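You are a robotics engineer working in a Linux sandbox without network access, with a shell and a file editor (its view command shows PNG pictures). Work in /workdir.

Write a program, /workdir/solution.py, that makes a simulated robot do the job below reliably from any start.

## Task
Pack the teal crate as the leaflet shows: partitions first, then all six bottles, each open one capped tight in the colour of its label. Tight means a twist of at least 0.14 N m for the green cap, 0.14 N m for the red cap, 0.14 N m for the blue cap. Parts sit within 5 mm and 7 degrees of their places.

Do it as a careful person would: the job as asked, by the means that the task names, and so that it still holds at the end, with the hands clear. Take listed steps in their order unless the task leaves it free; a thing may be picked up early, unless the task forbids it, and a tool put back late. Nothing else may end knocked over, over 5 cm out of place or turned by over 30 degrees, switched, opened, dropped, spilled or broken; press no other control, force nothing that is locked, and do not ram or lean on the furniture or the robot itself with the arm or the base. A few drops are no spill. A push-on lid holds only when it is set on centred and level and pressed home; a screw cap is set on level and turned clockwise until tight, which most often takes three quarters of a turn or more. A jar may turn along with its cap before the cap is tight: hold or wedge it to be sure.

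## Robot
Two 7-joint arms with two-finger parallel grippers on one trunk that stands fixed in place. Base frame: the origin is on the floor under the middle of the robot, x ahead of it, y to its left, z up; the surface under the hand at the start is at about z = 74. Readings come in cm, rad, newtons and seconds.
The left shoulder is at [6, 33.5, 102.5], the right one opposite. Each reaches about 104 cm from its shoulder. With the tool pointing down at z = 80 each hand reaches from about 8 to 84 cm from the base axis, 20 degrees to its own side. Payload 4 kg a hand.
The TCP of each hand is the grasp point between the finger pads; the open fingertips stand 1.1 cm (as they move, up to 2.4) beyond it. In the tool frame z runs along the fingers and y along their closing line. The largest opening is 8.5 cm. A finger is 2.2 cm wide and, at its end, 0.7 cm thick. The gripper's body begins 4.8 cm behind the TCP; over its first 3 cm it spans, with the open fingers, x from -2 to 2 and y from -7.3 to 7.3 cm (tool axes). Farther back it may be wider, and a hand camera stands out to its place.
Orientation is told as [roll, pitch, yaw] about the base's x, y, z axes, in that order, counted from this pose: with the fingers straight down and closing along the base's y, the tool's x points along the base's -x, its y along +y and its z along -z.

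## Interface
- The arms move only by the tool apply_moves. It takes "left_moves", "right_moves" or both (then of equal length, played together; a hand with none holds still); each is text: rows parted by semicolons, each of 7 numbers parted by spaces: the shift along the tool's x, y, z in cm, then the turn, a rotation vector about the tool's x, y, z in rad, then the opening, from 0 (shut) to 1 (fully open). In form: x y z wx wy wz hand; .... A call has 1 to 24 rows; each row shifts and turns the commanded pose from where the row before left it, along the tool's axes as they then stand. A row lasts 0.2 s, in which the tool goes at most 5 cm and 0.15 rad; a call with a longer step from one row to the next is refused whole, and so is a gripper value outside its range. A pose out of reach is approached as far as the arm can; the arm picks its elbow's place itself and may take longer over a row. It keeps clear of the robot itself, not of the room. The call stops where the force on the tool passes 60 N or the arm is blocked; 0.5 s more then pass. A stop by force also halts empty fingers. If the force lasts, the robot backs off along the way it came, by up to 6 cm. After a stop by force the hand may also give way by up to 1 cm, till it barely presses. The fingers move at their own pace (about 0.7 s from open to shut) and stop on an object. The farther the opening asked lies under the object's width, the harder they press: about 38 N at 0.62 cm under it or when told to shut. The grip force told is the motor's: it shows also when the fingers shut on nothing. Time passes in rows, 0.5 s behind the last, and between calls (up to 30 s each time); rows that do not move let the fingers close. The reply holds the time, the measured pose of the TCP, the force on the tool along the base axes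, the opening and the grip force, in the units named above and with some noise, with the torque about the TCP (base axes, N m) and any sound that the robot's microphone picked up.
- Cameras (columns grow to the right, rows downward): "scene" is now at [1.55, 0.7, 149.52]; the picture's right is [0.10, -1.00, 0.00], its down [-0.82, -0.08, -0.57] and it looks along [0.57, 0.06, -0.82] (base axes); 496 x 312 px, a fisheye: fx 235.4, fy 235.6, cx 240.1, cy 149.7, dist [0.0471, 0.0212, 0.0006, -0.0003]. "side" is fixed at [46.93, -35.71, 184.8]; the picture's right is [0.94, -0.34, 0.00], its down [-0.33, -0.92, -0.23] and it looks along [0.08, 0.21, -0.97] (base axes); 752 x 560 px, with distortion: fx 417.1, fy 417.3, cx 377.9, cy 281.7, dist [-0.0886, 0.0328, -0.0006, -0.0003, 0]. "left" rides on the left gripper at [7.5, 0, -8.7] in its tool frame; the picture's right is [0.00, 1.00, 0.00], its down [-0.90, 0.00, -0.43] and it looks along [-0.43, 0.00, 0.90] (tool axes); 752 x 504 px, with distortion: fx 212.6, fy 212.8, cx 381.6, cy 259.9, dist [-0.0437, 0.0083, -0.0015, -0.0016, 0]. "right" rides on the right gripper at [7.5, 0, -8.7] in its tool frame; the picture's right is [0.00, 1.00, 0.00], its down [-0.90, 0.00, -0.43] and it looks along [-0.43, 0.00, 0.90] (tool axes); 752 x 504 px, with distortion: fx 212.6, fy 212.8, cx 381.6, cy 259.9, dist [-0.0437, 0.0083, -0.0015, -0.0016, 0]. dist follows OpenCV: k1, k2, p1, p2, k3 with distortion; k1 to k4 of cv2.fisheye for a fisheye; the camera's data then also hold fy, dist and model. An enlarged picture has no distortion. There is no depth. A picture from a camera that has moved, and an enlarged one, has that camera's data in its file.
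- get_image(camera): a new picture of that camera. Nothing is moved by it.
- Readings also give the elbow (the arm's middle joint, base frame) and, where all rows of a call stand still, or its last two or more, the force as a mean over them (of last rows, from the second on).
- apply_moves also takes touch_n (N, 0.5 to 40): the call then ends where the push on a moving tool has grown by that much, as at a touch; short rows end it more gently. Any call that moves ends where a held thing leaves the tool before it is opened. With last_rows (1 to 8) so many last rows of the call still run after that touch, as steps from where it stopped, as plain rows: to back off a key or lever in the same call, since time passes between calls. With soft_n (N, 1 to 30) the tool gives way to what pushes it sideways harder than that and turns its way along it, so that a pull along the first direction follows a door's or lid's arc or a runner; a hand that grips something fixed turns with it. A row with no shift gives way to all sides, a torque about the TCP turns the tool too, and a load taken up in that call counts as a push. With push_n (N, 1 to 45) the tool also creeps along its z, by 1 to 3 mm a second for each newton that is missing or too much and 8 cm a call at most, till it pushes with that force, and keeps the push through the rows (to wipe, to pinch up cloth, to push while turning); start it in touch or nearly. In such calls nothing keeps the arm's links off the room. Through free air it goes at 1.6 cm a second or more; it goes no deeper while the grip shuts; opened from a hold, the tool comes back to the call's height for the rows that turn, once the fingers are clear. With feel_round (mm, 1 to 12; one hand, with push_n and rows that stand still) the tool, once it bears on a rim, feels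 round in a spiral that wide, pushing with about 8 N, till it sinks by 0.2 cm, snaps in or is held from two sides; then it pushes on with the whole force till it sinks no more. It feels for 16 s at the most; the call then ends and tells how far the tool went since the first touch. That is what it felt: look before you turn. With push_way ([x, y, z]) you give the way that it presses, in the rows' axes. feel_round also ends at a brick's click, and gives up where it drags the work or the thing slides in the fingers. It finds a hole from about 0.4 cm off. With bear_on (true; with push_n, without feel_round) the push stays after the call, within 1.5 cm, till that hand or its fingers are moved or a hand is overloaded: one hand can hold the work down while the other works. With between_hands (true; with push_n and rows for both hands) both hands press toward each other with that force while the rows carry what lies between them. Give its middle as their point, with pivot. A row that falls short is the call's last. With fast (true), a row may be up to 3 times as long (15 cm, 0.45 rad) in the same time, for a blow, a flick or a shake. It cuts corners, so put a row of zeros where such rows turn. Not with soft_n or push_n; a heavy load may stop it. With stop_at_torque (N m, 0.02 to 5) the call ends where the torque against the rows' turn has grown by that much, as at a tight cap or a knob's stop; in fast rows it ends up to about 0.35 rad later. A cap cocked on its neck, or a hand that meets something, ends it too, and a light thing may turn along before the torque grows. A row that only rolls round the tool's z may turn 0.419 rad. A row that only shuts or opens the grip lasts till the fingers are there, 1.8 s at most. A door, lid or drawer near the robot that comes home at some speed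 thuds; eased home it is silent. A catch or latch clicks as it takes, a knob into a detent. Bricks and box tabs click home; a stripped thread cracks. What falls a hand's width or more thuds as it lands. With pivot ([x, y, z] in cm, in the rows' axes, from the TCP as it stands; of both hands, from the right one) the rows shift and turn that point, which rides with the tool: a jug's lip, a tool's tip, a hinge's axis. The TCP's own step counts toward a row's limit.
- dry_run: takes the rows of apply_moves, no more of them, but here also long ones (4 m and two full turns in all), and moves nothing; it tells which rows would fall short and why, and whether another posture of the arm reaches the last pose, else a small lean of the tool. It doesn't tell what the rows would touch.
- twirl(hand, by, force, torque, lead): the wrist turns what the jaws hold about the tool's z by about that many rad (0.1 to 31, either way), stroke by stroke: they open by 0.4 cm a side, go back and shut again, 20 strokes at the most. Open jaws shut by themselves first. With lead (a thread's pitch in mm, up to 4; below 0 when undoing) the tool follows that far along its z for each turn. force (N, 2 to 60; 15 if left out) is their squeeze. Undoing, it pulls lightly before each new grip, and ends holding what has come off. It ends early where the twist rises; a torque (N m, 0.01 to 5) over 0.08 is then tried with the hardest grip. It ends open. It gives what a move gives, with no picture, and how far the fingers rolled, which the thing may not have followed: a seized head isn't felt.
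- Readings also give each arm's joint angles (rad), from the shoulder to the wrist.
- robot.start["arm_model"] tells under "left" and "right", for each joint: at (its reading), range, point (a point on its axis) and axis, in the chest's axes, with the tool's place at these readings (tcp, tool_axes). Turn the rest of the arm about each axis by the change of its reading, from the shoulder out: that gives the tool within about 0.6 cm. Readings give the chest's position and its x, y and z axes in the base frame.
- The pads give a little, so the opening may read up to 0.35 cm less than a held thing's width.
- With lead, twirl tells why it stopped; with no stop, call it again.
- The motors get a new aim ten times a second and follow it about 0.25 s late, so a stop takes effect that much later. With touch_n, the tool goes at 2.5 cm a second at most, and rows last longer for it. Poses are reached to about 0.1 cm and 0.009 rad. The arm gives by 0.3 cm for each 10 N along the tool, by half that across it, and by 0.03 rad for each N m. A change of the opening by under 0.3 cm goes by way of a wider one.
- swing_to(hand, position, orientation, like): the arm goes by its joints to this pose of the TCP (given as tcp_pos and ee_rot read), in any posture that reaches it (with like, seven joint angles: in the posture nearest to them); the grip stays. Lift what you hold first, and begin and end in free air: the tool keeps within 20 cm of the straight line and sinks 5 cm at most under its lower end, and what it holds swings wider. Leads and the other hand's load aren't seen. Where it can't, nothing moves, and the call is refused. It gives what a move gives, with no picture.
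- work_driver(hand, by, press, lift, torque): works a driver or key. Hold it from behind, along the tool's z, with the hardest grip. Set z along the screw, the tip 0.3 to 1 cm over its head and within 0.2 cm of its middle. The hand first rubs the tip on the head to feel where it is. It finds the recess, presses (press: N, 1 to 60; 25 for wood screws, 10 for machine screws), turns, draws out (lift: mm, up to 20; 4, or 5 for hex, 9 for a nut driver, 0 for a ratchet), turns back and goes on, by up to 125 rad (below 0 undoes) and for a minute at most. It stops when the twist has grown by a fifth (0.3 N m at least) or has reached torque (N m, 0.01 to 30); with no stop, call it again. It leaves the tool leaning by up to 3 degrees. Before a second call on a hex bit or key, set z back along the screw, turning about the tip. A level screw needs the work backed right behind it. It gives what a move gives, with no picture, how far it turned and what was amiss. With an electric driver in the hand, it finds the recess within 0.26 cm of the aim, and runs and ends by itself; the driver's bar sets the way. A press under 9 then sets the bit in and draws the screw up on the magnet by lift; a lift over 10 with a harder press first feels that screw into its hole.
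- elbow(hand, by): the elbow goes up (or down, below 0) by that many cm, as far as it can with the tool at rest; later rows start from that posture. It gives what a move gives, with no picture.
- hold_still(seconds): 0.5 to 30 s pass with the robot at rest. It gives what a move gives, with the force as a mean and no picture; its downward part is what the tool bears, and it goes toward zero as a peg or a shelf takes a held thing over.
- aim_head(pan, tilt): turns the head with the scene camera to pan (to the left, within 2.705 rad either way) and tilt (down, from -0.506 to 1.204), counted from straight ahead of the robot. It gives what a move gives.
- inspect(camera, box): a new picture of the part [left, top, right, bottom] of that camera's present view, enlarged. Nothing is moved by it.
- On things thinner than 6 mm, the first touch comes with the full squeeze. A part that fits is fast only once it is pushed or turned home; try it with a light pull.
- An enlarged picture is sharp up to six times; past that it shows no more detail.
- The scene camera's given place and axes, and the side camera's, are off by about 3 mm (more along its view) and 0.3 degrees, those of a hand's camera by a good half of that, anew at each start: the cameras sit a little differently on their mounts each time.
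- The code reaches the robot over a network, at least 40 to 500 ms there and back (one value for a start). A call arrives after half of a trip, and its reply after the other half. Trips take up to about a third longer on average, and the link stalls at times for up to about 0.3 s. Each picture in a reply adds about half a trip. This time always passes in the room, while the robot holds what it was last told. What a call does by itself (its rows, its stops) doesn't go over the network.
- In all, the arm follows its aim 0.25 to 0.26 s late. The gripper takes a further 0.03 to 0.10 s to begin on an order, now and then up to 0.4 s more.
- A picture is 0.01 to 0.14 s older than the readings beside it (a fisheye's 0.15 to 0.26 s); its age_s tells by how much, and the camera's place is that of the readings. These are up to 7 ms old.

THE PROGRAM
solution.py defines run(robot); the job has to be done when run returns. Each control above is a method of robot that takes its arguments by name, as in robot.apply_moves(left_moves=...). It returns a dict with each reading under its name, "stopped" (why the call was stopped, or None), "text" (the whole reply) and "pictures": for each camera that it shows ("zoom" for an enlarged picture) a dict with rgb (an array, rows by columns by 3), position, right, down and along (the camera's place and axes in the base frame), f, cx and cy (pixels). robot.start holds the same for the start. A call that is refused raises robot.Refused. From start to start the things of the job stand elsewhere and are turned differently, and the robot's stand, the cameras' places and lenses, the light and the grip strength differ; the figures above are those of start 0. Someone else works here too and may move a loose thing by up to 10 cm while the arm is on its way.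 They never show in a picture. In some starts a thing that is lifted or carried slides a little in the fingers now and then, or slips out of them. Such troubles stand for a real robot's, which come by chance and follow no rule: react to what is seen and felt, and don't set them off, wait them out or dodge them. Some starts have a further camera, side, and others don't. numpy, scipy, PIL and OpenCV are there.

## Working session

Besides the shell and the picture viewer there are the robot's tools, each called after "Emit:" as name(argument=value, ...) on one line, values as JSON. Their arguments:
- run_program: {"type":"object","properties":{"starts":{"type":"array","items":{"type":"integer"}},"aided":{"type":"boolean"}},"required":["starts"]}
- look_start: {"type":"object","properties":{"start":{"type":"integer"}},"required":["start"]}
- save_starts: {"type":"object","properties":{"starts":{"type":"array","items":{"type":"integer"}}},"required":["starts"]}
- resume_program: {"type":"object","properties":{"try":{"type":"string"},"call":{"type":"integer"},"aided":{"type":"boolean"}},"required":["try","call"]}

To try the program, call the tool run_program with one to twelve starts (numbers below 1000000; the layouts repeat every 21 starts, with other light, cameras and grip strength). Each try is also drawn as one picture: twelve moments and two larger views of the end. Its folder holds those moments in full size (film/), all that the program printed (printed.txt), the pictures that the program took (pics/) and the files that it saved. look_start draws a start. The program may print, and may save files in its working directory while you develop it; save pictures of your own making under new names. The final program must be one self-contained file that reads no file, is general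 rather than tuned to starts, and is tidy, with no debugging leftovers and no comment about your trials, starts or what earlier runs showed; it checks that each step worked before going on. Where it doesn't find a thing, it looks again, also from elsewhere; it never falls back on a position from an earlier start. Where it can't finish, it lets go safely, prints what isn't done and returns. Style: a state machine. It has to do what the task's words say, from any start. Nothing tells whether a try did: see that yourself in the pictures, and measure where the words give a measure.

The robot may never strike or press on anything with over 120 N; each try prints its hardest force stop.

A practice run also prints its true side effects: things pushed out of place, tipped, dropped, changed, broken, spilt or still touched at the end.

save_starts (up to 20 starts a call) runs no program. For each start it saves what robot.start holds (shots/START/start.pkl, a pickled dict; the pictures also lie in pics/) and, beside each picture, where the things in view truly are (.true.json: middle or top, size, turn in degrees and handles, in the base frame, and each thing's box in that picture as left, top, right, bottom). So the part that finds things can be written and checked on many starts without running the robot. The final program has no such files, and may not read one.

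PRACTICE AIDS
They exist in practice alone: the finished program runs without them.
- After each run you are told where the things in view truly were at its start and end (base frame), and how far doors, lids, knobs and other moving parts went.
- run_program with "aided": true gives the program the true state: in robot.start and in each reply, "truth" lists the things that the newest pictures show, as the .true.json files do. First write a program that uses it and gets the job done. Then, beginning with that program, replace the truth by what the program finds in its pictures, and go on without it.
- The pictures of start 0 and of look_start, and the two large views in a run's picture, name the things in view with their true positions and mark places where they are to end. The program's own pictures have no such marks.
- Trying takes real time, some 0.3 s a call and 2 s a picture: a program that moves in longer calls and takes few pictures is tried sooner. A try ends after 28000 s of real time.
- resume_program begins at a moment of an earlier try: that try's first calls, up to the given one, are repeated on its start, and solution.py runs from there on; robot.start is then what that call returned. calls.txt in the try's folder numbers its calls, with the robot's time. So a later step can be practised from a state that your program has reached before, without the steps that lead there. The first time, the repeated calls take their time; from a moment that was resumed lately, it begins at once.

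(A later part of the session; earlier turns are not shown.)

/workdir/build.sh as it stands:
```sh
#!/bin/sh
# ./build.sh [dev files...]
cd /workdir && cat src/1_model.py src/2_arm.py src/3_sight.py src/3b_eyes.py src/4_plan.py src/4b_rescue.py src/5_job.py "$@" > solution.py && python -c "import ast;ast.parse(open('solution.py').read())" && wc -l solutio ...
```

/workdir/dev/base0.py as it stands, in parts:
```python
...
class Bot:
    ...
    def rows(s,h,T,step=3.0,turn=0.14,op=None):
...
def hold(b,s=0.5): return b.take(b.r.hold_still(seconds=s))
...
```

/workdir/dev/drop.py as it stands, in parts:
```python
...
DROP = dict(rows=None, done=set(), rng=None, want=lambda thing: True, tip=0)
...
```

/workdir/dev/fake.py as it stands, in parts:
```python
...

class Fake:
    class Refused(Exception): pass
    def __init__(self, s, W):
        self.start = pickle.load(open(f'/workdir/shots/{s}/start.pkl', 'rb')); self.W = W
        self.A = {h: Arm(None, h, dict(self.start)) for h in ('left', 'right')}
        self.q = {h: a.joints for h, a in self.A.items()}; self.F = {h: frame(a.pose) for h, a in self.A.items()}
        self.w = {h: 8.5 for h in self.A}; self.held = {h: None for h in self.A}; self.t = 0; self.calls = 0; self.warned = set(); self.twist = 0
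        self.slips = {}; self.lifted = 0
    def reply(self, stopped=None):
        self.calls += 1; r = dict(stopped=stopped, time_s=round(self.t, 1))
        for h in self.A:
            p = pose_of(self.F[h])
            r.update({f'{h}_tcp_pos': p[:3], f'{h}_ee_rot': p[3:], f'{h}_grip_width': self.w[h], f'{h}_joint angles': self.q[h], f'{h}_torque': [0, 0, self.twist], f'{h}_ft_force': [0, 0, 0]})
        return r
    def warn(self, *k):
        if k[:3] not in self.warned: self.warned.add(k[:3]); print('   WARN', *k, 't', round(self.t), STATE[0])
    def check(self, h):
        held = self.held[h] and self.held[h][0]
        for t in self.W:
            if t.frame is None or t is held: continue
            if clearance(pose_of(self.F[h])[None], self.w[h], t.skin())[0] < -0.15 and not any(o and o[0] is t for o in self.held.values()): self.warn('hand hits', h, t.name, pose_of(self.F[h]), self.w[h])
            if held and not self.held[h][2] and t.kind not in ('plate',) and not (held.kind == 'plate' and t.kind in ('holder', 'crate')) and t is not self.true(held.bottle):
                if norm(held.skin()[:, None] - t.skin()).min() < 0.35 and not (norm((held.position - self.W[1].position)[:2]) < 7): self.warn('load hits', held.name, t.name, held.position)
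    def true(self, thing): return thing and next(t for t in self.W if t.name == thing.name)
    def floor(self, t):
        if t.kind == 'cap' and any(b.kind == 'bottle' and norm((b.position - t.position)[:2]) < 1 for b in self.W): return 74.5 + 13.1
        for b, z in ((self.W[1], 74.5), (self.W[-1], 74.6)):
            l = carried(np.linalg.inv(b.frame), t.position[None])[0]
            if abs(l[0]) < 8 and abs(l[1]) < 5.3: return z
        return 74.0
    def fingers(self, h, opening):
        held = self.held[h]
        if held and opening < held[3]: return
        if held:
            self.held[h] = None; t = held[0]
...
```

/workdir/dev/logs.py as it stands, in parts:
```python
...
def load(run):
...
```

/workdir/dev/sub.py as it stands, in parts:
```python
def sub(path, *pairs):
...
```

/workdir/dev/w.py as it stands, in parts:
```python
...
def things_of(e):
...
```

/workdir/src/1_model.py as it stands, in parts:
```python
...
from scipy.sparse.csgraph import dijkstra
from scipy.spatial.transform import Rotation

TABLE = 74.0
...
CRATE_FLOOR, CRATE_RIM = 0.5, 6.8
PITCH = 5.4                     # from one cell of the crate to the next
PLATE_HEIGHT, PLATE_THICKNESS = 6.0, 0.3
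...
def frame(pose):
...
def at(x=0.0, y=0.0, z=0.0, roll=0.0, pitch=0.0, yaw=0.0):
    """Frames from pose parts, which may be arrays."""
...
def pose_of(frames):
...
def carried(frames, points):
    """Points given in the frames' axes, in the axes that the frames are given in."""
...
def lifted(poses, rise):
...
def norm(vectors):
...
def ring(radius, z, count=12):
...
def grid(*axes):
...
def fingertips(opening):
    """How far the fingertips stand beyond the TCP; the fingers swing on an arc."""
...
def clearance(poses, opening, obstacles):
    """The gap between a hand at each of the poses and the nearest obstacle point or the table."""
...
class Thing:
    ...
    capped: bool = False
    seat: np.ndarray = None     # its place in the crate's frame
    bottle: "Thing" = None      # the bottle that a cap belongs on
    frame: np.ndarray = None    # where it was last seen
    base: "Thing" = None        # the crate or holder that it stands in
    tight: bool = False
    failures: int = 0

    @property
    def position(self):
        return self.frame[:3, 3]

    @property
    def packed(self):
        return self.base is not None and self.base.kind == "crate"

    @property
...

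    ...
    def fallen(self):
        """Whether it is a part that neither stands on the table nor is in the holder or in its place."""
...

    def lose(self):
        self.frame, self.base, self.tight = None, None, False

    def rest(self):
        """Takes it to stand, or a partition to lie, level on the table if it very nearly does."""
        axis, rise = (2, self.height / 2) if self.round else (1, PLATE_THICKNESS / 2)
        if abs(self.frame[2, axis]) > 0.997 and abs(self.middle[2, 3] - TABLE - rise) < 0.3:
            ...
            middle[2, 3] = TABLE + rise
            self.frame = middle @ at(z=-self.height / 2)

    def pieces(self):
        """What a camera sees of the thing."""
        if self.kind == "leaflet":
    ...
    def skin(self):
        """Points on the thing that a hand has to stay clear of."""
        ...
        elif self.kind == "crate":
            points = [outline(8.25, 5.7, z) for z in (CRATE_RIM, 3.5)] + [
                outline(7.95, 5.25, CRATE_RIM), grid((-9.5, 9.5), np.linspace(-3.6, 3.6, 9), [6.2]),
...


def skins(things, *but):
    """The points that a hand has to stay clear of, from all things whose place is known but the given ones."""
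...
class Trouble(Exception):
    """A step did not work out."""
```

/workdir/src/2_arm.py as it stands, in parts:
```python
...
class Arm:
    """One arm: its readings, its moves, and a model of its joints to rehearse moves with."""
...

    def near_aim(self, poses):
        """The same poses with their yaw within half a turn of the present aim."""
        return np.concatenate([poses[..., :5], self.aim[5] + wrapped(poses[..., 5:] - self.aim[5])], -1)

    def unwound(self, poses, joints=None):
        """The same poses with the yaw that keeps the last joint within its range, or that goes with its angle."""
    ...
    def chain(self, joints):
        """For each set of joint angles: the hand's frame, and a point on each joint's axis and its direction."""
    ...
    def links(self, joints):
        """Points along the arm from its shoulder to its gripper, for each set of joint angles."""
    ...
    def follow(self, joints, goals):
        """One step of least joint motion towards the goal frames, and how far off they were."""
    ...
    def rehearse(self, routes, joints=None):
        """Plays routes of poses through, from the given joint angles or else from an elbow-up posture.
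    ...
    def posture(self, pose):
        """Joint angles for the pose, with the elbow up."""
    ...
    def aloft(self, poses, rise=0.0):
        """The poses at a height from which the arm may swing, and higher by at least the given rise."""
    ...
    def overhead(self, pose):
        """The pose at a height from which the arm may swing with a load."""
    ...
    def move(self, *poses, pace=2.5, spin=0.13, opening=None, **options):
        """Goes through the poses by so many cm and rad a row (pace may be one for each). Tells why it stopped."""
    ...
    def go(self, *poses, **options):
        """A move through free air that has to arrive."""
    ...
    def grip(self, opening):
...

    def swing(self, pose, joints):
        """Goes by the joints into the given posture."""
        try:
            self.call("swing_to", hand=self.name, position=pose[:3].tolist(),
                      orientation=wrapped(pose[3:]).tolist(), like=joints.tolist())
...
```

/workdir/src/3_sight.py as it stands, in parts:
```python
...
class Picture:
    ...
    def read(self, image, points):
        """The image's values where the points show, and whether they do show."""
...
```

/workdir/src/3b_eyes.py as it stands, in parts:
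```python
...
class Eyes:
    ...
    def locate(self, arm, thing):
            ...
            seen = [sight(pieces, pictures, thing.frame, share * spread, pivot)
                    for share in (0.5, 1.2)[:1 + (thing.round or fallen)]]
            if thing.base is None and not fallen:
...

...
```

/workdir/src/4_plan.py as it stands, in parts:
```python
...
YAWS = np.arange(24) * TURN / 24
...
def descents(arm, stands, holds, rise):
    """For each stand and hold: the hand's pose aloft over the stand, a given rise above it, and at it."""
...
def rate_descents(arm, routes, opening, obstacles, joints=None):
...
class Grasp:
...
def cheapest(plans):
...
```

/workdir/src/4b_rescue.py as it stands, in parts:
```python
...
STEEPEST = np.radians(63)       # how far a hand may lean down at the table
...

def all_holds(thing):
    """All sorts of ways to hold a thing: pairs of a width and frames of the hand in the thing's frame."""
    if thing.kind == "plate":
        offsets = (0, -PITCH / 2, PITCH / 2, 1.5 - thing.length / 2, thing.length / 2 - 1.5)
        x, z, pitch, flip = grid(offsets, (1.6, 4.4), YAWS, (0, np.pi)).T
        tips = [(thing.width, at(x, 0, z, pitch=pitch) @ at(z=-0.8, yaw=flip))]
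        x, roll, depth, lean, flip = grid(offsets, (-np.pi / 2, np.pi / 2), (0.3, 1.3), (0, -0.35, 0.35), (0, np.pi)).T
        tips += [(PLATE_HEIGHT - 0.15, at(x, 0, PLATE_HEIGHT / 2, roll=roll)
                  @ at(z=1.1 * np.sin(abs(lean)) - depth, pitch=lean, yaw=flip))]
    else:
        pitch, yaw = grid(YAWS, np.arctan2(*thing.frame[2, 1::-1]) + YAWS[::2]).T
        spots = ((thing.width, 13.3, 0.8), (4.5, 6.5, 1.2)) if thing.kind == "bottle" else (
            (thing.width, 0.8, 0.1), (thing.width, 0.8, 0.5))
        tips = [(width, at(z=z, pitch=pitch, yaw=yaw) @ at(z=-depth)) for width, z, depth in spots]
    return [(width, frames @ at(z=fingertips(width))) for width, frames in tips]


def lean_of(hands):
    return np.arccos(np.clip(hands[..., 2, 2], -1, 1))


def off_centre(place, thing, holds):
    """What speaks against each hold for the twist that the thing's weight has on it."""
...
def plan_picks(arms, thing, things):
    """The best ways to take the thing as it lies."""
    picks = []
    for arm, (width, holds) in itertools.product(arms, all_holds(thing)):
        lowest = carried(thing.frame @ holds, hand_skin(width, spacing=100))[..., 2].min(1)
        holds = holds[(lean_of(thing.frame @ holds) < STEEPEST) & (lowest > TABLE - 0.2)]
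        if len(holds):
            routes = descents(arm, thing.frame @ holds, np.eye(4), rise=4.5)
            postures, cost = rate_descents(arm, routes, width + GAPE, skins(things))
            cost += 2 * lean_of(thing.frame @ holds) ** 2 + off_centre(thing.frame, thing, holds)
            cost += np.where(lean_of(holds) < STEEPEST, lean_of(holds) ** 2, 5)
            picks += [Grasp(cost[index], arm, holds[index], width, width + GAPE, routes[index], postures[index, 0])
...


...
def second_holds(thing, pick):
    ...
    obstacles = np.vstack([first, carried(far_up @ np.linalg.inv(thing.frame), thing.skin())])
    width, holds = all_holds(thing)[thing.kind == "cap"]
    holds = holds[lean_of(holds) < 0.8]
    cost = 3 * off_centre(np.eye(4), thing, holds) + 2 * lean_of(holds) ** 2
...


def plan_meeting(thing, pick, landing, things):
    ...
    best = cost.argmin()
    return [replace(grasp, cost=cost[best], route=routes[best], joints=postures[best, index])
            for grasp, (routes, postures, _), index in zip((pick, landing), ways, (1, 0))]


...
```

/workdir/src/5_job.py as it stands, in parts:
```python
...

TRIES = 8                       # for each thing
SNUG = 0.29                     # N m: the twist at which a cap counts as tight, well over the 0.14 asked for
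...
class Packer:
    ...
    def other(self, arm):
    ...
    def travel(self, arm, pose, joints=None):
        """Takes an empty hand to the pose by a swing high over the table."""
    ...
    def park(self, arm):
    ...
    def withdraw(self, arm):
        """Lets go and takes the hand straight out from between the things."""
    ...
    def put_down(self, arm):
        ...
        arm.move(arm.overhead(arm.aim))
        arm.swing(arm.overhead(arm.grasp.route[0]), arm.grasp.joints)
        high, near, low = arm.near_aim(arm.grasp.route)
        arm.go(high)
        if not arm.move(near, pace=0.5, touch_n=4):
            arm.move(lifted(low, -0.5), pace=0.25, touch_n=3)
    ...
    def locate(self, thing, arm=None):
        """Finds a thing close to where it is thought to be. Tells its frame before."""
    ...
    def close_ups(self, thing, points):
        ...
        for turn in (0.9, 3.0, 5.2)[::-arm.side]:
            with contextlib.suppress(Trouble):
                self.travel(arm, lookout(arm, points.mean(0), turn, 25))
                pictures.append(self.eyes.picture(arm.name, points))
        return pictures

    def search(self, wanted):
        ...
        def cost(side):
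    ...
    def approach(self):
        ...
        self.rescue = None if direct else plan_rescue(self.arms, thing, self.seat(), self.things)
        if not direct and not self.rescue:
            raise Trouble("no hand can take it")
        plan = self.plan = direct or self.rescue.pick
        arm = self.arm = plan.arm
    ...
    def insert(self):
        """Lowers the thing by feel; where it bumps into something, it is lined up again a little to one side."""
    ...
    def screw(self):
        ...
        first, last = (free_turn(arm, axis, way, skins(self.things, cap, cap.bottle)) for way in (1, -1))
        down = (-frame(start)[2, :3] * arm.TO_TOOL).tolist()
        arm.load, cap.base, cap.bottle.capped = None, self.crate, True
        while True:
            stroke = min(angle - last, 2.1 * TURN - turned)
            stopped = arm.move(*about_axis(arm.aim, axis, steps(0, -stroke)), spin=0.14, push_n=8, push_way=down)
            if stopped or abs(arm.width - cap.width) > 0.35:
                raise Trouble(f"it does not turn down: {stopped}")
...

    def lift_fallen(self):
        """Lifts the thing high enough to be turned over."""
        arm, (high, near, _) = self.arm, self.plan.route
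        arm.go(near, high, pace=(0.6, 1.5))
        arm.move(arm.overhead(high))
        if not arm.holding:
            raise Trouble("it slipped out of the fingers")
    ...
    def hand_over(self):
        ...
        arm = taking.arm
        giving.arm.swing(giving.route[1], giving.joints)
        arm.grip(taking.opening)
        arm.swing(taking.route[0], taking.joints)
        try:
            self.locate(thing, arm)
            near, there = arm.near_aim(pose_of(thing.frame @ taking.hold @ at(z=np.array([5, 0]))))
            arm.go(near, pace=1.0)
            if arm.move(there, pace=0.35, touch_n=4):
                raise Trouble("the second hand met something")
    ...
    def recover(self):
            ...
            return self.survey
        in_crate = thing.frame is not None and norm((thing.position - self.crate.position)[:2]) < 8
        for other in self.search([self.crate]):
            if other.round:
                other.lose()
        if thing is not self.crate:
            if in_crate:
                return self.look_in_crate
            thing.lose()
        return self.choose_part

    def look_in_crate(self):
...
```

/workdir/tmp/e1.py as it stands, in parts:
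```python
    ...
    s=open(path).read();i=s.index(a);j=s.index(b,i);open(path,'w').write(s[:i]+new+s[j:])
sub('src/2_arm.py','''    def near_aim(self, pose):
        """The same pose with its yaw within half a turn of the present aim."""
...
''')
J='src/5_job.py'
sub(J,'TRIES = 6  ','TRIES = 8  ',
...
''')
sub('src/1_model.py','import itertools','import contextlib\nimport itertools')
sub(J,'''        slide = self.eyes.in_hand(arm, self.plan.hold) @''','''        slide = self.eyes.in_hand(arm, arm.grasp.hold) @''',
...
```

```bash
cd /workdir && cp -r src src_v5 && cat dev/sub.py && cat dev/b_rescue.py && python - <<'E'
import sys; sys.path.insert(0,'dev')
from sub import sub
sub('src/2_arm.py', '''    def swing(self, pose, joints):
        """Goes by the joints into the given posture."""
        try:
''', '''    def halfway(self, joints):
        """A raised posture halfway to the given one, or None if the hand neither sinks nor strays on its way there."""
        postures = np.linspace(self.joints, joints, 13)
        hands, points, axes = self.chain(postures)
        way = hands[:, :3, 3]
        off = np.linspace(way[0], way[-1], len(way)) - way
        if way[:, 2].min() > way[[0, -1], 2].min() - 3.5 and norm(off).max() < 16:
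            return None
        rises = np.cross(axes[6], way[6] - points[6])[:, 2]
        return np.clip(postures[6] + max(off[6, 2], 0) * rises / (rises @ rises), *(self.limits + (0.1, -0.1)).T)

    def swing(self, pose, joints):
        """Goes by the joints to the pose, into the posture next to the given one, if need be in stages."""
        for _ in range(6):
            joints = self.follow(joints[None], frame(pose)[None])[0][0]
        while (stage := self.halfway(joints)) is not None:
            self.swing(pose_of(self.chain(stage[None])[0])[0], stage)
        try:
''')
sub('src/5_job.py', '''        arm.swing(arm.overhead(arm.grasp.route[0]), arm.grasp.joints)
        high, near, low = arm.near_aim(arm.grasp.route)
        arm.go(high)
''', '''        with contextlib.suppress(Trouble):
            arm.swing(arm.overhead(arm.grasp.route[0]), arm.grasp.joints)
        high, near, low = arm.near_aim(arm.grasp.route)
        arm.move(arm.overhead(high), high)
''', '''        arm, (high, near, _) = self.arm, self.plan.route
        arm.go(near, high, pace=(0.6, 1.5))
        arm.move(arm.overhead(high))
''', '''        arm, low = self.arm, self.plan.route[2]
        arm.go(lifted(low, 2), arm.aloft(low, 10), pace=(0.6, 1.5))
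        arm.move(arm.overhead(arm.aim))
''', '''        giving.arm.swing(giving.route[1], giving.joints)
        arm.grip(taking.opening)
        arm.swing(taking.route[0], taking.joints)
        try:
            self.locate(thing, arm)
''', '''        arm.grip(taking.opening)
        giving.arm.swing(giving.route[0], giving.joints)
        try:
            arm.swing(taking.route[0], taking.joints)
            giving.arm.go(giving.arm.near_aim(giving.route[1]), pace=1.5)
            self.locate(thing, arm)
''')
sub('src/4b_rescue.py', '''    return [replace(grasp, cost=cost[best], route=routes[best], joints=postures[best, index])
            for grasp, (routes, postures, _), index in zip((pick, landing), ways, (1, 0))]
''', '''    return [replace(grasp, cost=cost[best], route=routes[best], joints=postures[best, 0])
            for grasp, (routes, postures, _) in zip((pick, landing), ways)]
''')
E
python - <<'E'
import pickle,numpy as np
s=pickle.load(open('/workdir/runs/021_start111/start.pkl','rb'))
print(s['arm_model']['left'])
E
```

```text
def sub(path, *pairs):
    path='/workdir/'+path;s=open(path).read()
    for a,b in zip(pairs[::2],pairs[1::2]):
        assert s.count(a)==1,(path,a,s.count(a))
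        s=s.replace(a,b)
    open(path,'w').write(s)
import sys;sys.path.insert(0,'/workdir/dev')
from w import *
E=pickle.load(open('/workdir/tmp/fallen.pkl','rb'))
B={}
for f in glob.glob('/workdir/tmp/b_fallen_*.pkl'): B.update(pickle.load(open(f,'rb')))
part=int(sys.argv[-1]);only=[int(a) for a in sys.argv[1:-1]]
for k in sorted(only or B)[part::2]:
    c=E[k];e=c['near'][0];T=things_of(e);th=T[c['name']];th.base=None;th.frame=B[k][0 if k in (18,52) else 1]
    near=[picture(x) for x in c['near']];mask(near,T,th)
    if th.kind!='bottle':
        ways=sorted((th.frame,th.frame@at(z=th.height,roll=np.pi)),key=lambda w:-w[2,2]);u,l=(unevenness(near,carried(w,th.plain_patch())) for w in ways)
        th.frame=ways[int(u>(0.22 if th.round else l))]
    th.rest()
    if not th.fallen: continue
    st=pickle.load(open(f"/workdir/runs/{c['run']}/start.pkl",'rb'));arms=[Arm(None,h,dict(st)) for h in('left','right')]
    t0=time.process_time();r=plan_rescue(arms,th,T['crate'].frame@th.seat,list(T.values()))
    s=f"{k:2d} {th.name[:5]} {th.middle[:3,3].round(1)} tilt {np.degrees(lean_of(th.frame)):3.0f} cpu {time.process_time()-t0:4.1f} "
    if r:
        s+=f"cost {r.cost:4.1f} pick {r.pick.arm.name[0]} {r.pick.cost:4.1f} w{r.pick.width:.1f} lean {np.degrees(lean_of(frame(r.pick.route[2]))):2.0f} at {r.pick.hold[:3,3].round(1)} land {r.landing.arm.name[0]} {r.landing.cost:4.1f} lean {np.degrees(lean_of(r.landing.hold)):2.0f} x {r.landing.hold[0,3]:.1f}"
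        if r.giving: s+=f" meet {r.giving.cost:.1f} {r.giving.route[1][3:].round(1)} {r.taking.route[1][3:].round(1)}"
    else: s+=f"NONE picks {len(plan_picks(arms,th,list(T.values())))}"
    print(s,flush=True)
{'at': [0.00506, 0.55205, -0.63163, 1.3268, 0.32184, 1.36397, 2.51135], 'range': [[-3.05433, 3.05433], [-2.19911, 2.19911], [-3.05433, 3.05433], [0.03491, 2.53073], [-3.05433, 3.05433], [-2.04204, 2.04204], [-3.05433, 3.05433]], 'point': [[6.0, 33.0, -12.84], [6.0, 33.54, 0.0], [17.04, 34.12, 17.91], [27.75, 33.55, 36.02], [43.91, 21.01, 31.94], [52.27, 14.89, 29.77], [52.26, 14.87, 13.03]], 'axis': [[0.0, 0.0, -1.0], [0.005, 1.0, 0.0], [0.5244, -0.0026, 0.8514], [0.5067, 0.8046, -0.3096], [0.7907, -0.5769, -0.2051], [0.5894, 0.8078, 0.0], [0.0002, -0.0001, -1.0]], 'slides': [False, False, False, False, False, False, False], 'tcp': [52.27, 14.87, -1.18], 'tool_axes': [[-1.0, 0.0, -0.0002], [0.0, 1.0, -0.0001], [0.0002, -0.0001, -1.0]]}
```

```bash
cd /workdir && python - <<'E'
import sys; sys.path.insert(0,'dev')
from sub import sub
sub('src/5_job.py', '''        try:
            arm.swing(taking.route[0], taking.joints)
''', '''        arm.swing(taking.route[0], taking.joints)
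        try:
''')
sub('src/4b_rescue.py', '''        x, roll, depth, lean, flip = grid(offsets, (-np.pi / 2, np.pi / 2), (0.3, 1.3), (0, -0.35, 0.35), (0, np.pi)).T
''', '''        x, roll, depth, lean, flip = grid(offsets, (-np.pi / 2, np.pi / 2), (0.3, 0.75, 1.3), (0, -0.35, 0.35), (0, np.pi)).T
''')
s=open('dev/b_rescue.py').read()
s=s.replace('''    print(s,flush=True)''','''    if r:
        class Fake:
            class Refused(Exception): pass
            n=0;low=999;lowlink=999
            def swing_to(self,hand,position,orientation,like):
                a=[a for a in arms if a.name==hand][0];Q=np.linspace(a.joints,like,15);H=a.chain(Q)[0];self.n+=1
                if a.load: self.low=min(self.low,carried(H@np.linalg.inv(a.hold@np.eye(4))@np.linalg.inv(th0),skin0)[...,2].min())
                self.lowlink=min(self.lowlink,a.links(Q)[...,2].min())
                assert norm(H[-1,:3,3]-position)<0.3,(H[-1,:3,3],position)
                assert (a.limits[:,0]<like).all() and (a.limits[:,1]>like).all(),like
                return {f'{hand}_joint angles':like,f'{hand}_tcp_pos':position,f'{hand}_ee_rot':orientation}
        F=Fake();th0=th.frame.copy();skin0=th.skin();out=[]
        for a in arms: a.robot=F
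        def sw(a,p,q):
            F.n=0;a.swing(p,q);out.append(F.n)
        def jump(a,p):
            q=a.rehearse(a.near_aim(p)[None,None],a.joints)[0][0,0];a.readings.update({f'{a.name}_joint angles':q,f'{a.name}_tcp_pos':p[:3],f'{a.name}_ee_rot':p[3:]});a.aim=a.unwound(p,q)
        try:
            for a in arms: a.swing(a.rest,a.rest_joints)
            a=r.pick.arm;sw(a,r.pick.route[0],r.pick.joints);jump(a,a.overhead(r.pick.route[0]));a.load,a.hold=th,r.pick.hold
            if r.giving:
                sw(a,r.giving.route[0],r.giving.joints);b=r.taking.arm;sw(b,r.taking.route[0],r.taking.joints);a.load=None;sw(a,a.rest,a.rest_joints)
                jump(b,r.taking.route[1]);b.load,b.hold=th,r.landing.hold;a=b
            sw(a,a.overhead(r.landing.route[0]),r.landing.joints)
        except Exception as ex: s+=f' EXC {ex!r}'
        s+=f' stages {out} load>{F.low:.0f} links>{F.lowlink:.0f}'
    print(s,flush=True)''')
open('dev/b_rescue.py','w').write(s)
E
cat dev/two.sh; timeout 560 dev/two.sh dev/b_rescue.py 2>&1 | sort -n | sed 's/meet.*\] stages/stages/' | cut -c1-200
```

```text
#!/bin/sh
# two.sh script args...: runs parts 0 and 1 side by side
s=$1; shift
OMP_NUM_THREADS=1 python $s "$@" 0 > /workdir/tmp/a.txt 2>&1 &
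OMP_NUM_THREADS=1 python $s "$@" 1 > /workdir/tmp/b.txt 2>&1; wait
cat /workdir/tmp/a.txt /workdir/tmp/b.txt | sort -n
 0 long  [59.9  5.7 74.2] tilt  90 cpu  0.2 NONE picks 0
 3 ketch [53.2  2.4 81.7] tilt   0 cpu  2.0 cost  0.4 pick l  0.4 w3.1 lean  0 at [ 0.   0.  14.9] land l  0.0 lean  0 x 0.0 stages [1, 1] load>96 links>102
 4 fish  [58.  -7.1 79.4] tilt  62 cpu  1.5 cost  3.5 pick r  2.9 w3.1 lean 32 at [ 0.   0.8 14.7] land r  0.6 lean 30 x 0.0 stages [1, 2] load>95 links>102
 5 chill [61.6 -5.  81.5] tilt   0 cpu  1.7 cost  0.3 pick r  0.3 w3.1 lean  0 at [ 0.   0.  14.9] land r  0.0 lean  0 x 0.0 stages [1, 1] load>96 links>102
 6 green [50.8 -0.8 75.3] tilt 179 cpu  0.8 NONE picks 0
 9 long  [67.4 28.1 77.8] tilt  47 cpu  0.9 NONE picks 0
10 secon [55.6 21.5 74.2] tilt  90 cpu  1.4 cost 12.8 pick l  8.1 w5.8 lean  0 at [ 3.6 -1.6  3. ] land r  1.3 lean 15 x -0.4 stages [1, 1, 1, 1, 1] load>106 links>102
13 green [60.4  4.3 75.4] tilt   1 cpu  0.7 NONE picks 0
14 red c [57.2  1.  75.4] tilt   1 cpu  1.6 cost  1.5 pick r  1.5 w3.1 lean  1 at [0.  0.  3.1] land r  0.0 lean  0 x 0.0 stages [1, 1] load>108 links>102
16 long  [71.2 11.1 79. ] tilt   0 cpu  1.1 cost  0.7 pick l  0.6 w0.3 lean 15 at [-0.4  0.   6. ] land l  0.2 lean 15 x -0.4 stages [1, 1] load>104 links>102
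17 first [62.4 19.4 75.5] tilt 118 cpu  0.0 NONE picks 0
18 secon [72.  12.8 79.1] tilt  25 cpu  5.5 cost  7.5 pick r  2.7 w0.3 lean 24 at [-4.8  0.   2.8] land l  1.6 lean 15 x 0.4 stages [1, 1, 1, 1, 1] load>105 links>102
22 red c [67.6 -4.8 75.2] tilt   1 cpu  1.7 cost  2.2 pick l  2.0 w3.1 lean 14 at [-0.6  0.1  3. ] land l  0.2 lean 15 x -0.6 stages [1, 1] load>106 links>102
23 blue  [ 74.4 -18.9  74.8] tilt 180 cpu  1.8 cost 11.0 pick r  7.0 w3.1 lean 30 at [ 0.9  0.3 -0.8] land l  0.4 lean  0 x 0.0 stages [1, 2, 1, 2, 2] load>106 links>102
24 long  [68.4  1.7 75.8] tilt  94 cpu  1.4 cost 14.0 pick r 10.1 w5.8 lean  5 at [-6.3  1.6  3. ] land l  0.8 lean 15 x 0.4 stages [1, 1, 1, 1, 1] load>103 links>102
26 secon [59.  -2.7 74.2] tilt  90 cpu  1.6 cost 10.2 pick l  6.8 w5.8 lean 20 at [-4.3  1.9  3. ] land r  0.4 lean  0 x 0.0 stages [1, 1, 1, 1, 1] load>105 links>102
27 ketch [ 73.3 -12.9  81.6] tilt   0 cpu  1.4 cost  0.8 pick r  0.6 w3.1 lean 15 at [ 0.   0.4 14.8] land r  0.2 lean 15 x 0.0 stages [1, 1] load>96 links>102
28 fish  [60.6 -0.4 81.5] tilt   0 cpu  1.9 cost  0.3 pick r  0.3 w3.1 lean  0 at [ 0.   0.  14.9] land r  0.0 lean  0 x 0.0 stages [1, 1] load>96 links>102
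29 chill [44.7 -7.3 76.2] tilt  88 cpu  1.2 cost  3.5 pick l  2.2 w4.5 lean 43 at [ 0.4 -0.6  7.2] land l  1.3 lean 45 x 0.4 stages [1, 2] load>101 links>102
30 green [ 72.6 -26.8  74.8] tilt 180 cpu  1.5 cost 10.9 pick r  6.9 w3.1 lean 30 at [-1.1 -0.4 -1.2] land l  0.4 lean  0 x 0.0 stages [1, 1, 3, 1, 2] load>105 links>102
31 red c [ 68.  -12.5  75.3] tilt 179 cpu  1.6 cost  9.9 pick r  5.4 w3.1 lean  1 at [-0.   0.  -1.1] land l  0.4 lean  0 x 0.0 stages [1, 2, 2, 2, 2] load>105 links>102
32 long  [59.1  0.9 78.6] tilt  98 cpu  1.7 cost 10.5 pick l  6.9 w5.8 lean 11 at [-7.   1.9  3. ] land r  0.4 lean  0 x 0.0 stages [1, 1, 1, 1, 1] load>102 links>102
36 fish  [63.  -9.  81.1] tilt  41 cpu  1.7 cost  2.0 pick r  1.9 w3.1 lean 26 at [-0.4  0.1 14.8] land r  0.2 lean 15 x -0.4 stages [1, 1] load>96 links>102
37 chill [71.8 -6.  76.2] tilt  88 cpu  1.0 cost  6.2 pick r  4.9 w4.5 lean 43 at [-0.5 -0.5  7.2] land r  1.3 lean 45 x -0.5 stages [1, 1] load>104 links>102
39 red c [ 67.5 -31.7  74.8] tilt 180 cpu  1.4 cost  9.7 pick r  5.6 w3.1 lean 15 at [-0.4  0.4 -1.4] land l  0.4 lean  0 x 0.0 stages [1, 2, 3, 2, 2] load>105 links>102
40 blue  [ 52.1 -17.3  74.8] tilt 180 cpu  1.6 cost  9.9 pick l  5.4 w3.1 lean  0 at [-0.   0.  -1.5] land r  0.5 lean  0 x 0.0 stages [1, 2, 1, 2, 2] load>105 links>102
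42 first [52.3 20.5 74.2] tilt  90 cpu  4.3 cost 13.5 pick r  5.8 w5.8 lean 20 at [0.7 1.9 3. ] land l  4.5 lean 15 x -3.1 stages [2, 2, 1, 1, 1] load>105 links>102
44 ketch [56.3 14.4 81.3] tilt   6 cpu  2.0 cost  0.4 pick l  0.4 w3.1 lean  6 at [ 0.   0.  14.9] land l  0.0 lean  0 x 0.0 stages [1, 1] load>96 links>102
46 chill [42.6 17.2 76.2] tilt  88 cpu  1.4 cost  3.5 pick r  2.3 w4.5 lean 43 at [0.  0.7 7.2] land r  1.3 lean 45 x 0.0 stages [1, 1] load>103 links>102
47 green [54.9 12.  74.8] tilt 180 cpu  1.3 cost  9.9 pick l  5.4 w3.1 lean  0 at [-0.   0.  -1.5] land r  0.5 lean  0 x 0.0 stages [1, 3, 3, 4, 2] load>104 links>102
49 long  [64.7  3.2 76.9] tilt  15 cpu  1.0 cost  0.7 pick r  0.7 w0.3 lean 15 at [0. 0. 6.] land r  0.0 lean  0 x 0.0 stages [1, 1] load>102 links>102
51 secon [55.5 -9.3 77.8] tilt 131 cpu  1.0 NONE picks 0
52 ketch [70.8 -5.5 76.2] tilt  93 cpu  1.1 cost 13.3 pick r  8.6 w3.1 lean 12 at [ 0.5 -1.4 12.9] land l  1.1 lean  0 x 0.0 stages [1, 2, 1, 2, 1] load>94 links>102
53 fish  [ 58.9 -10.8  81.8] tilt   0 cpu  1.8 cost  0.4 pick r  0.4 w3.1 lean  0 at [ 0.   0.  14.9] land r  0.0 lean  0 x 0.0 stages [1, 1] load>95 links>102
54 chill [ 55.1 -11.8  80. ] tilt  58 cpu  1.3 cost  3.1 pick l  2.5 w3.1 lean 28 at [ 0.8  0.1 14.7] land l  0.6 lean 30 x 0.8 stages [1, 2] load>95 links>102
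55 green [61.5 -4.2 81.7] tilt   1 cpu  1.3 cost  0.4 pick l  0.4 w3.1 lean  1 at [0.  0.  3.1] land l  0.0 lean  0 x 0.0 stages [1, 1] load>108 links>102
58 first [58.7  4.3 80. ] tilt 133 cpu  1.4 cost  9.0 pick l  5.4 w0.3 lean  5 at [3.9 0.  0.4] land r  0.4 lean  0 x 0.0 stages [1, 1, 1, 1, 1] load>99 links>102
59 secon [70.5 25.6 76.9] tilt   0 cpu  0.8 cost  0.4 pick l  0.4 w0.3 lean  0 at [0. 0. 6.] land l  0.0 lean  0 x 0.0 stages [1, 1] load>105 links>102
61 fish  [55.   5.2 80.3] tilt  53 cpu  1.4 cost  2.4 pick l  1.1 w4.5 lean  8 at [ 0.2 -0.7  7.2] land l  1.3 lean 45 x 0.2 stages [1, 2] load>103 links>102
62 chill [50.5  2.7 81.6] tilt   1 cpu  1.6 cost  0.4 pick l  0.4 w3.1 lean  1 at [ 0.   0.  14.9] land l  0.0 lean  0 x 0.0 stages [1, 1] load>94 links>102
```

```bash
cd /workdir && python - <<'E'
import sys; sys.path.insert(0,'dev')
from sub import sub
s=open('src/4b_rescue.py').read()
a=s.index('def all_holds'); b=s.index('def lean_of')
s=s[:a]+'''def all_holds(thing):
    """All sorts of holds on a thing: for each sort the width, the hand's frames in the thing's, and how insecure each is."""
    if thing.kind == "plate":
        offsets = (0, -PITCH / 2, PITCH / 2, 1.5 - thing.length / 2, thing.length / 2 - 1.5)
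        x, z, pitch, flip = grid(offsets, (1.6, 4.4), YAWS, (0, np.pi)).T
        tips = [(thing.width, at(x, 0, z, pitch=pitch) @ at(z=-0.8, yaw=flip), 0 * x)]
        x, face, depth, lean, flip = grid(offsets, (-1, 1), (0.3, 0.7, 1.3), (0, -0.35, 0.35), (0, np.pi)).T
        tips += [(PLATE_HEIGHT - 0.15, at(x, 0, PLATE_HEIGHT / 2, roll=face * np.pi / 2)
                  @ at(z=1.1 * np.sin(abs(lean)) - depth, pitch=lean, yaw=flip), (1 + 3 * abs(lean)) / depth - 1)]
    else:
        pitch, yaw = grid(YAWS, np.arctan2(*thing.frame[2, 1::-1]) + YAWS[::2]).T
        spots = ((thing.width, 13.3, 0.8), (4.5, 6.5, 1.2)) if thing.kind == "bottle" else (
            (thing.width, 0.8, 0.1), (thing.width, 0.8, 0.5))
        tips = [(width, at(z=z, pitch=pitch, yaw=yaw) @ at(z=-depth), 0 * yaw) for width, z, depth in spots]
    return [(width, frames @ at(z=fingertips(width)), risk) for width, frames, risk in tips]


'''+s[b:]
open('src/4b_rescue.py','w').write(s)
sub('src/4b_rescue.py','''    for arm, (width, holds) in itertools.product(arms, all_holds(thing)):
''','''    for arm, (width, holds, risk) in itertools.product(arms, all_holds(thing)):
''','''        holds = holds[(lean_of(thing.frame @ holds) < STEEPEST) & (lowest > TABLE - 0.2)]
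''','''        possible = (lean_of(thing.frame @ holds) < STEEPEST) & (lowest > TABLE - 0.2)
        holds = holds[possible]
''','''            cost += 2 * lean_of(thing.frame @ holds) ** 2 + off_centre(thing.frame, thing, holds)
''','''            cost += risk[possible] + 2 * lean_of(thing.frame @ holds) ** 2 + off_centre(thing.frame, thing, holds)
''','''    width, holds = all_holds(thing)[thing.kind == "cap"]
''','''    width, holds, _ = all_holds(thing)[thing.kind == "cap"]
''')
open('src/4b_rescue.py','a').write('''

def plan_drag(arms, thing, things):
    """The best way to press on the thing with shut fingers and to pull it into the open, or None."""
    obstacles, pulls, plans = skins(things, thing), ring(6.0, 0, 16), []
    gaps = KDTree(obstacles).query(thing.skin() + np.multiply.outer((0.2, 0.5, 1), pulls)[:, :, None])[0].min(2)
    pull = np.append(pulls[gaps.sum(0).argmax()], (0, 0, 0))
    x, pitch, yaw = grid({0, -0.3 * thing.length, 0.3 * thing.length}, (0, -0.4, 0.4), YAWS).T
    spots = at(*(thing.middle @ at(x))[:, :3, 3].T)
    for arm in arms:
        routes = descents(arm, spots, at(pitch=pitch, yaw=yaw) @ at(z=fingertips(0) + 0.4), rise=3.5)
        postures, cost = rate_descents(arm, routes, 0, obstacles)
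        cost += rate_descents(arm, routes + pull, 0, obstacles)[1] + abs(x) / 2 + abs(pitch)
        best = cost.argmin()
        plans.append(Grasp(cost[best], arm, None, 0, 0, np.vstack([routes[best], routes[best, -1] + pull]), postures[best, 0]))
    return cheapest(plans)
''')
sub('src/1_model.py','''from scipy.spatial.transform''','''from scipy.spatial import KDTree
from scipy.spatial.transform''','''        """Takes it to stand, or a partition to lie, level on the table if it very nearly does."""
''','''        """Takes it to touch the table, and to stand or as a partition to lie level on it, if it very nearly does."""
''','''            self.frame = middle @ at(z=-self.height / 2)
''','''            self.frame = middle @ at(z=-self.height / 2)
        elif self.skin()[:, 2].min() < TABLE + 0.4:
            self.frame = at(z=TABLE - self.skin()[:, 2].min()) @ self.frame
''')
sub('src/5_job.py','''        if not direct and not self.rescue:
            raise Trouble("no hand can take it")
''','''        if not direct and not self.rescue:
            return self.drag
''','''    def lift_fallen(self):
''','''    def drag(self):
        """Pulls a partition or cap that the fingers cannot get round into the open."""
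        thing = self.thing
        plan = thing.kind != "bottle" and not thing.base and plan_drag(self.arms, thing, self.things)
        if not plan:
            raise Trouble("no hand can take it")
        arm = self.arm = plan.arm
        self.park(self.other(arm))
        self.travel(arm, plan.route[0], plan.joints)
        _, near, low, end = arm.near_aim(plan.route)
        arm.go(near, opening=0)
        arm.move(lifted(low, -1), pace=0.25, touch_n=3)
        arm.move(arm.aim + end - low, pace=0.4, push_n=4, push_way=arm.downwards)
        self.withdraw(arm)
        thing.lose()
        thing.failures += 1
        return self.find_fallen

    def lift_fallen(self):
''','''        down = (-frame(start)[2, :3] * arm.TO_TOOL).tolist()
''','','''push_n=8, push_way=down)''','''push_n=8,
                               push_way=arm.downwards)''','''(0.5, 1.2)[:1 + (thing.round or fallen)]''' if 0 else 'TRIES = 8 ','TRIES = 8 ')
sub('src/2_arm.py','''    def near_aim(self, poses):
''','''    @property
    def downwards(self):
        """Straight down, in the axes of the rows."""
        return (-frame(self.aim)[2, :3] * self.TO_TOOL).tolist()

    def near_aim(self, poses):
''')
sub('src/3b_eyes.py','''(0.5, 1.2)[:1 + (thing.round or fallen)]''','''(0.5, 1.2, 3.0)[:3 if fallen else 1 + thing.round]''')
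s=open('dev/b_rescue.py').read()
s=s.replace('''    else: s+=f"NONE picks {len(plan_picks(arms,th,list(T.values())))}"''','''    else:
        s+=f"NONE picks {len(plan_picks(arms,th,list(T.values())))}";d=plan_drag(arms,th,list(T.values()))
        if d: s+=f" drag {d.arm.name} {d.cost:.1f} {d.route[2]} {(d.route[3]-d.route[2])[:2]} crate {T['crate'].position}"''')
open('dev/b_rescue.py','w').write(s)
E
timeout 560 dev/two.sh dev/b_rescue.py 0 6 9 10 13 17 24 26 32 42 51 58 2>&1 | sort -n | sed 's/meet.*\] stages/stages/' | cut -c1-220
```

```text
 0 long  [59.9  5.7 74.2] tilt  90 cpu  0.3 NONE picks 0
 6 green [50.8 -0.8 75.3] tilt 179 cpu  0.9 NONE picks 0 drag left 3.2 [50.75 -0.76 78.17  0.    0.    2.36] [ 5.54 -2.3 ] crate [55.77 -3.03 74.  ]
 9 long  [67.4 28.1 77.8] tilt  47 cpu  0.9 NONE picks 0 drag left 1.3 [67.35 28.05 80.59  0.    0.    3.4 ] [5.54 2.3 ] crate [55.7   3.64 74.  ]
10 secon [55.6 21.5 74.2] tilt  90 cpu  1.4 cost 15.1 pick l 10.4 w5.8 lean  0 at [ 3.6 -1.6  3. ] land r  1.3 lean 15 x -0.4 stages [1, 1, 1, 1, 1] load>106 links>102
13 green [60.4  4.3 75.4] tilt   1 cpu  0.7 NONE picks 0
17 first [62.4 19.4 75.6] tilt 118 cpu  0.0 NONE picks 0 drag left 2.8 [61.9  18.44 78.17  0.    0.4   4.19] [-4.24 -4.24] crate [67.91 -2.03 74.  ]
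24 long  [68.4  1.7 75.8] tilt  94 cpu  1.6 cost 14.4 pick r 10.6 w5.8 lean  5 at [-6.3  1.2  3. ] land l  0.8 lean 15 x 0.4 stages [1, 1, 1, 1, 1] load>103 links>102
26 secon [59.  -2.7 74.2] tilt  90 cpu  1.4 cost 16.0 pick l 12.6 w5.8 lean 20 at [-4.3  1.9  3. ] land r  0.4 lean  0 x 0.0 stages [1, 1, 1, 1, 1] load>105 links>102
32 long  [59.1  0.9 78.6] tilt  98 cpu  1.9 cost 13.6 pick l 10.1 w5.8 lean 11 at [-7.   0.9  3. ] land r  0.4 lean  0 x 0.0 stages [1, 1, 1, 1, 1] load>103 links>102
42 first [52.3 20.5 74.2] tilt  90 cpu  5.2 cost 13.6 pick l  8.2 w5.8 lean  0 at [2.7 1.6 3. ] land r  2.2 lean  0 x -2.7 stages [1, 1, 1, 1, 1] load>101 links>102
51 secon [55.5 -9.3 77.8] tilt 131 cpu  0.8 NONE picks 0 drag right 0.0 [55.53 -9.32 80.61  0.    0.    6.28] [6. 0.] crate [57.27 -8.55 74.  ]
58 first [58.7  4.3 79.8] tilt 133 cpu  1.7 cost  9.0 pick l  5.4 w0.3 lean  5 at [3.9 0.  0.4] land r  0.4 lean  0 x 0.0 stages [1, 1, 1, 1, 1] load>100 links>102
```

```bash
cd /workdir && cat > /tmp/d.py <<'E'
import sys;sys.path.insert(0,'/workdir/dev')
from w import *
E=pickle.load(open('/workdir/tmp/fallen.pkl','rb'))
B={}
for f in glob.glob('/workdir/tmp/b_fallen_*.pkl'): B.update(pickle.load(open(f,'rb')))
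k=0;c=E[k];e=c['near'][0];T=things_of(e);thing=T[c['name']];thing.base=None;thing.frame=B[k][1];thing.rest()
st=pickle.load(open(f"/workdir/runs/{c['run']}/start.pkl",'rb'));arms=[Arm(None,h,dict(st)) for h in('left','right')]
things=list(T.values())
print(pose_of(thing.middle),pose_of(T['crate'].frame))
print(carried(np.linalg.inv(T['crate'].frame),carried(thing.frame,grid((-7.8,7.8),[0],(0,6)))))
obstacles, pulls, plans = skins(things, thing), ring(6.0, 0, 16), []
gaps = KDTree(obstacles).query(thing.skin() + np.multiply.outer((0.2, 0.5, 1), pulls)[:, :, None])[0].min(2)
print(gaps)
pull = np.append(pulls[gaps.sum(0).argmax()], (0, 0, 0));print(pull)
x, pitch, yaw = grid({0, -0.3 * thing.length, 0.3 * thing.length}, (0, -0.4, 0.4), YAWS).T
spots = at(*(thing.middle @ at(x))[:, :3, 3].T)
routes = descents(arms[0], spots, at(pitch=pitch, yaw=yaw) @ at(z=fingertips(0) + 0.4), rise=3.5)
print(clearance(routes[:,2],0,obstacles).reshape(9,24).max(1),clearance(routes[:,2]+pull,0,obstacles).reshape(9,24).max(1))
print([(t.name,t.position) for t in things if t.frame is not None and norm(t.position-thing.position)<22])
E
python /tmp/d.py
```

```text
[59.87  5.69 74.15 -1.57  0.    2.37] [55.77 -3.03 74.    0.    0.   -0.68]
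[[  5.74  11.63   0.15]
 [  5.18   5.66   0.15]
 [ -9.8   13.07   0.15]
 [-10.35   7.09   0.15]]
[[2.01 2.01 2.27 2.69 3.16 3.24 3.2  3.2  3.2  3.2  3.2  3.2  3.2  3.01 2.58 2.28]
 [0.55 0.62 1.34 2.48 2.88 2.22 1.98 2.2  3.04 3.2  3.2  3.2  3.2  3.14 2.1  0.93]
 [0.19 0.18 1.19 1.86 0.8  0.25 0.13 0.27 2.55 3.2  3.2  3.2  2.23 0.52 0.13 0.24]]
[-5.54 -2.3   0.    0.    0.    0.  ]
[1.05 0.59 0.59 0.88 0.59 0.59 1.05 0.59 0.59] [-0.97 -0.32 -0.32 -0.78  0.59  0.59 -0.97  0.39  0.39]
[('crate', array([55.77, -3.03, 74.  ])), ('long partition', array([61.97,  7.84, 74.15])), ('first short partition', array([72.61, 17.19, 74.6 ])), ('second short partition', array([67.65, 19.6 , 74.6 ])), ('chilli sauce bottle', array([51.02, 17.96, 74.  ])), ('soy sauce bottle', array([72.85,  3.03, 74.  ])), ('blue cap', array([71.17, -4.55, 74.  ])), ('partition holder', array([71.89, 19.02, 74.  ]))]
```

```bash
cd /workdir && python - <<'E'
import sys; sys.path.insert(0,'dev')
from sub import sub
sub('src/4b_rescue.py','''    obstacles, pulls, plans = skins(things, thing), ring(6.0, 0, 16), []
    gaps = KDTree(obstacles).query(thing.skin() + np.multiply.outer((0.2, 0.5, 1), pulls)[:, :, None])[0].min(2)
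    pull = np.append(pulls[gaps.sum(0).argmax()], (0, 0, 0))
''','''    obstacles, skin, pulls, plans = skins(things, thing), thing.skin(), ring(6.0, 0, 16), []
    passing = skin + np.multiply.outer(np.linspace(0.2, 1, 5), pulls)[:, :, None]
    gaps = KDTree(obstacles[obstacles[:, 2] > skin[:, 2].min() + 0.3, :2]).query(passing[..., :2])[0]
    pull = np.append(pulls[np.exp(-gaps / 1.5).sum((0, 2)).argmin()], (0, 0, 0))
''')
sub('src/1_model.py','for z in (CRATE_RIM, 3.5)]','for z in (CRATE_RIM, 3.8, 1.0)]','''    def lose(self):
''','''    def is_over(self, crate):
        """Whether its middle lies in or above the crate."""
        return (abs(np.linalg.solve(crate.frame, self.middle)[:2, 3]) < (1.5 * PITCH, PITCH)).all()

    def lose(self):
''')
sub('src/5_job.py','''        plan = thing.kind != "bottle" and not thing.base and plan_drag(self.arms, thing, self.things)
''','''        loose = thing.kind != "bottle" and not thing.base and not thing.is_over(self.crate)
        plan = loose and plan_drag(self.arms, thing, self.things)
''','''        in_crate = thing.frame is not None and norm((thing.position - self.crate.position)[:2]) < 8
''','''        in_crate = thing is not self.crate and thing.frame is not None and thing.is_over(self.crate)
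''','''        if thing is not self.crate:
            if in_crate:
                return self.look_in_crate
            thing.lose()
''','''        if in_crate:
            return self.look_in_crate
        if thing is not self.crate:
            thing.lose()
''')
E
timeout 560 dev/two.sh dev/b_rescue.py 0 9 17 2>&1 | sort -n | sed 's/meet.*\] stages/stages/' | cut -c1-220
```

```text
 0 long  [59.9  5.7 74.2] tilt  90 cpu  0.2 NONE picks 0 drag left 0.0 [59.87  5.69 76.97  0.    0.    0.79] [2.3  5.54] crate [55.77 -3.03 74.  ]
 9 long  [67.4 28.1 77.8] tilt  47 cpu  1.1 NONE picks 0 drag left 1.9 [67.35 28.05 80.59  0.    0.    3.4 ] [6. 0.] crate [55.7   3.64 74.  ]
17 first [62.4 19.4 75.6] tilt 118 cpu  0.0 NONE picks 0 drag left 3.4 [63.   20.34 78.17  0.    0.4   1.05] [-4.24  4.24] crate [67.91 -2.03 74.  ]
```

```bash
cd /workdir && ./build.sh dev/watch.py dev/drop.py dev/drop_modes.py && cat > dev/resc.sh <<'E'
#!/bin/sh
for d in "$@"; do echo "=== $d"; grep -E "TROUBLE|RESCUE|take |TRUE MOVE|DROP|stop:.*left the|sound|Error| (land|hand_over|release|finish|drag) " $d/log.txt | cut -c1-200 | sed 's/(array.*//; s/  */ /g; s/ F \[.*//; s/ real .*//; s/; the commanded.*//' | uniq; done
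E
chmod +x dev/resc.sh
```

```text
2325 solution.py
```

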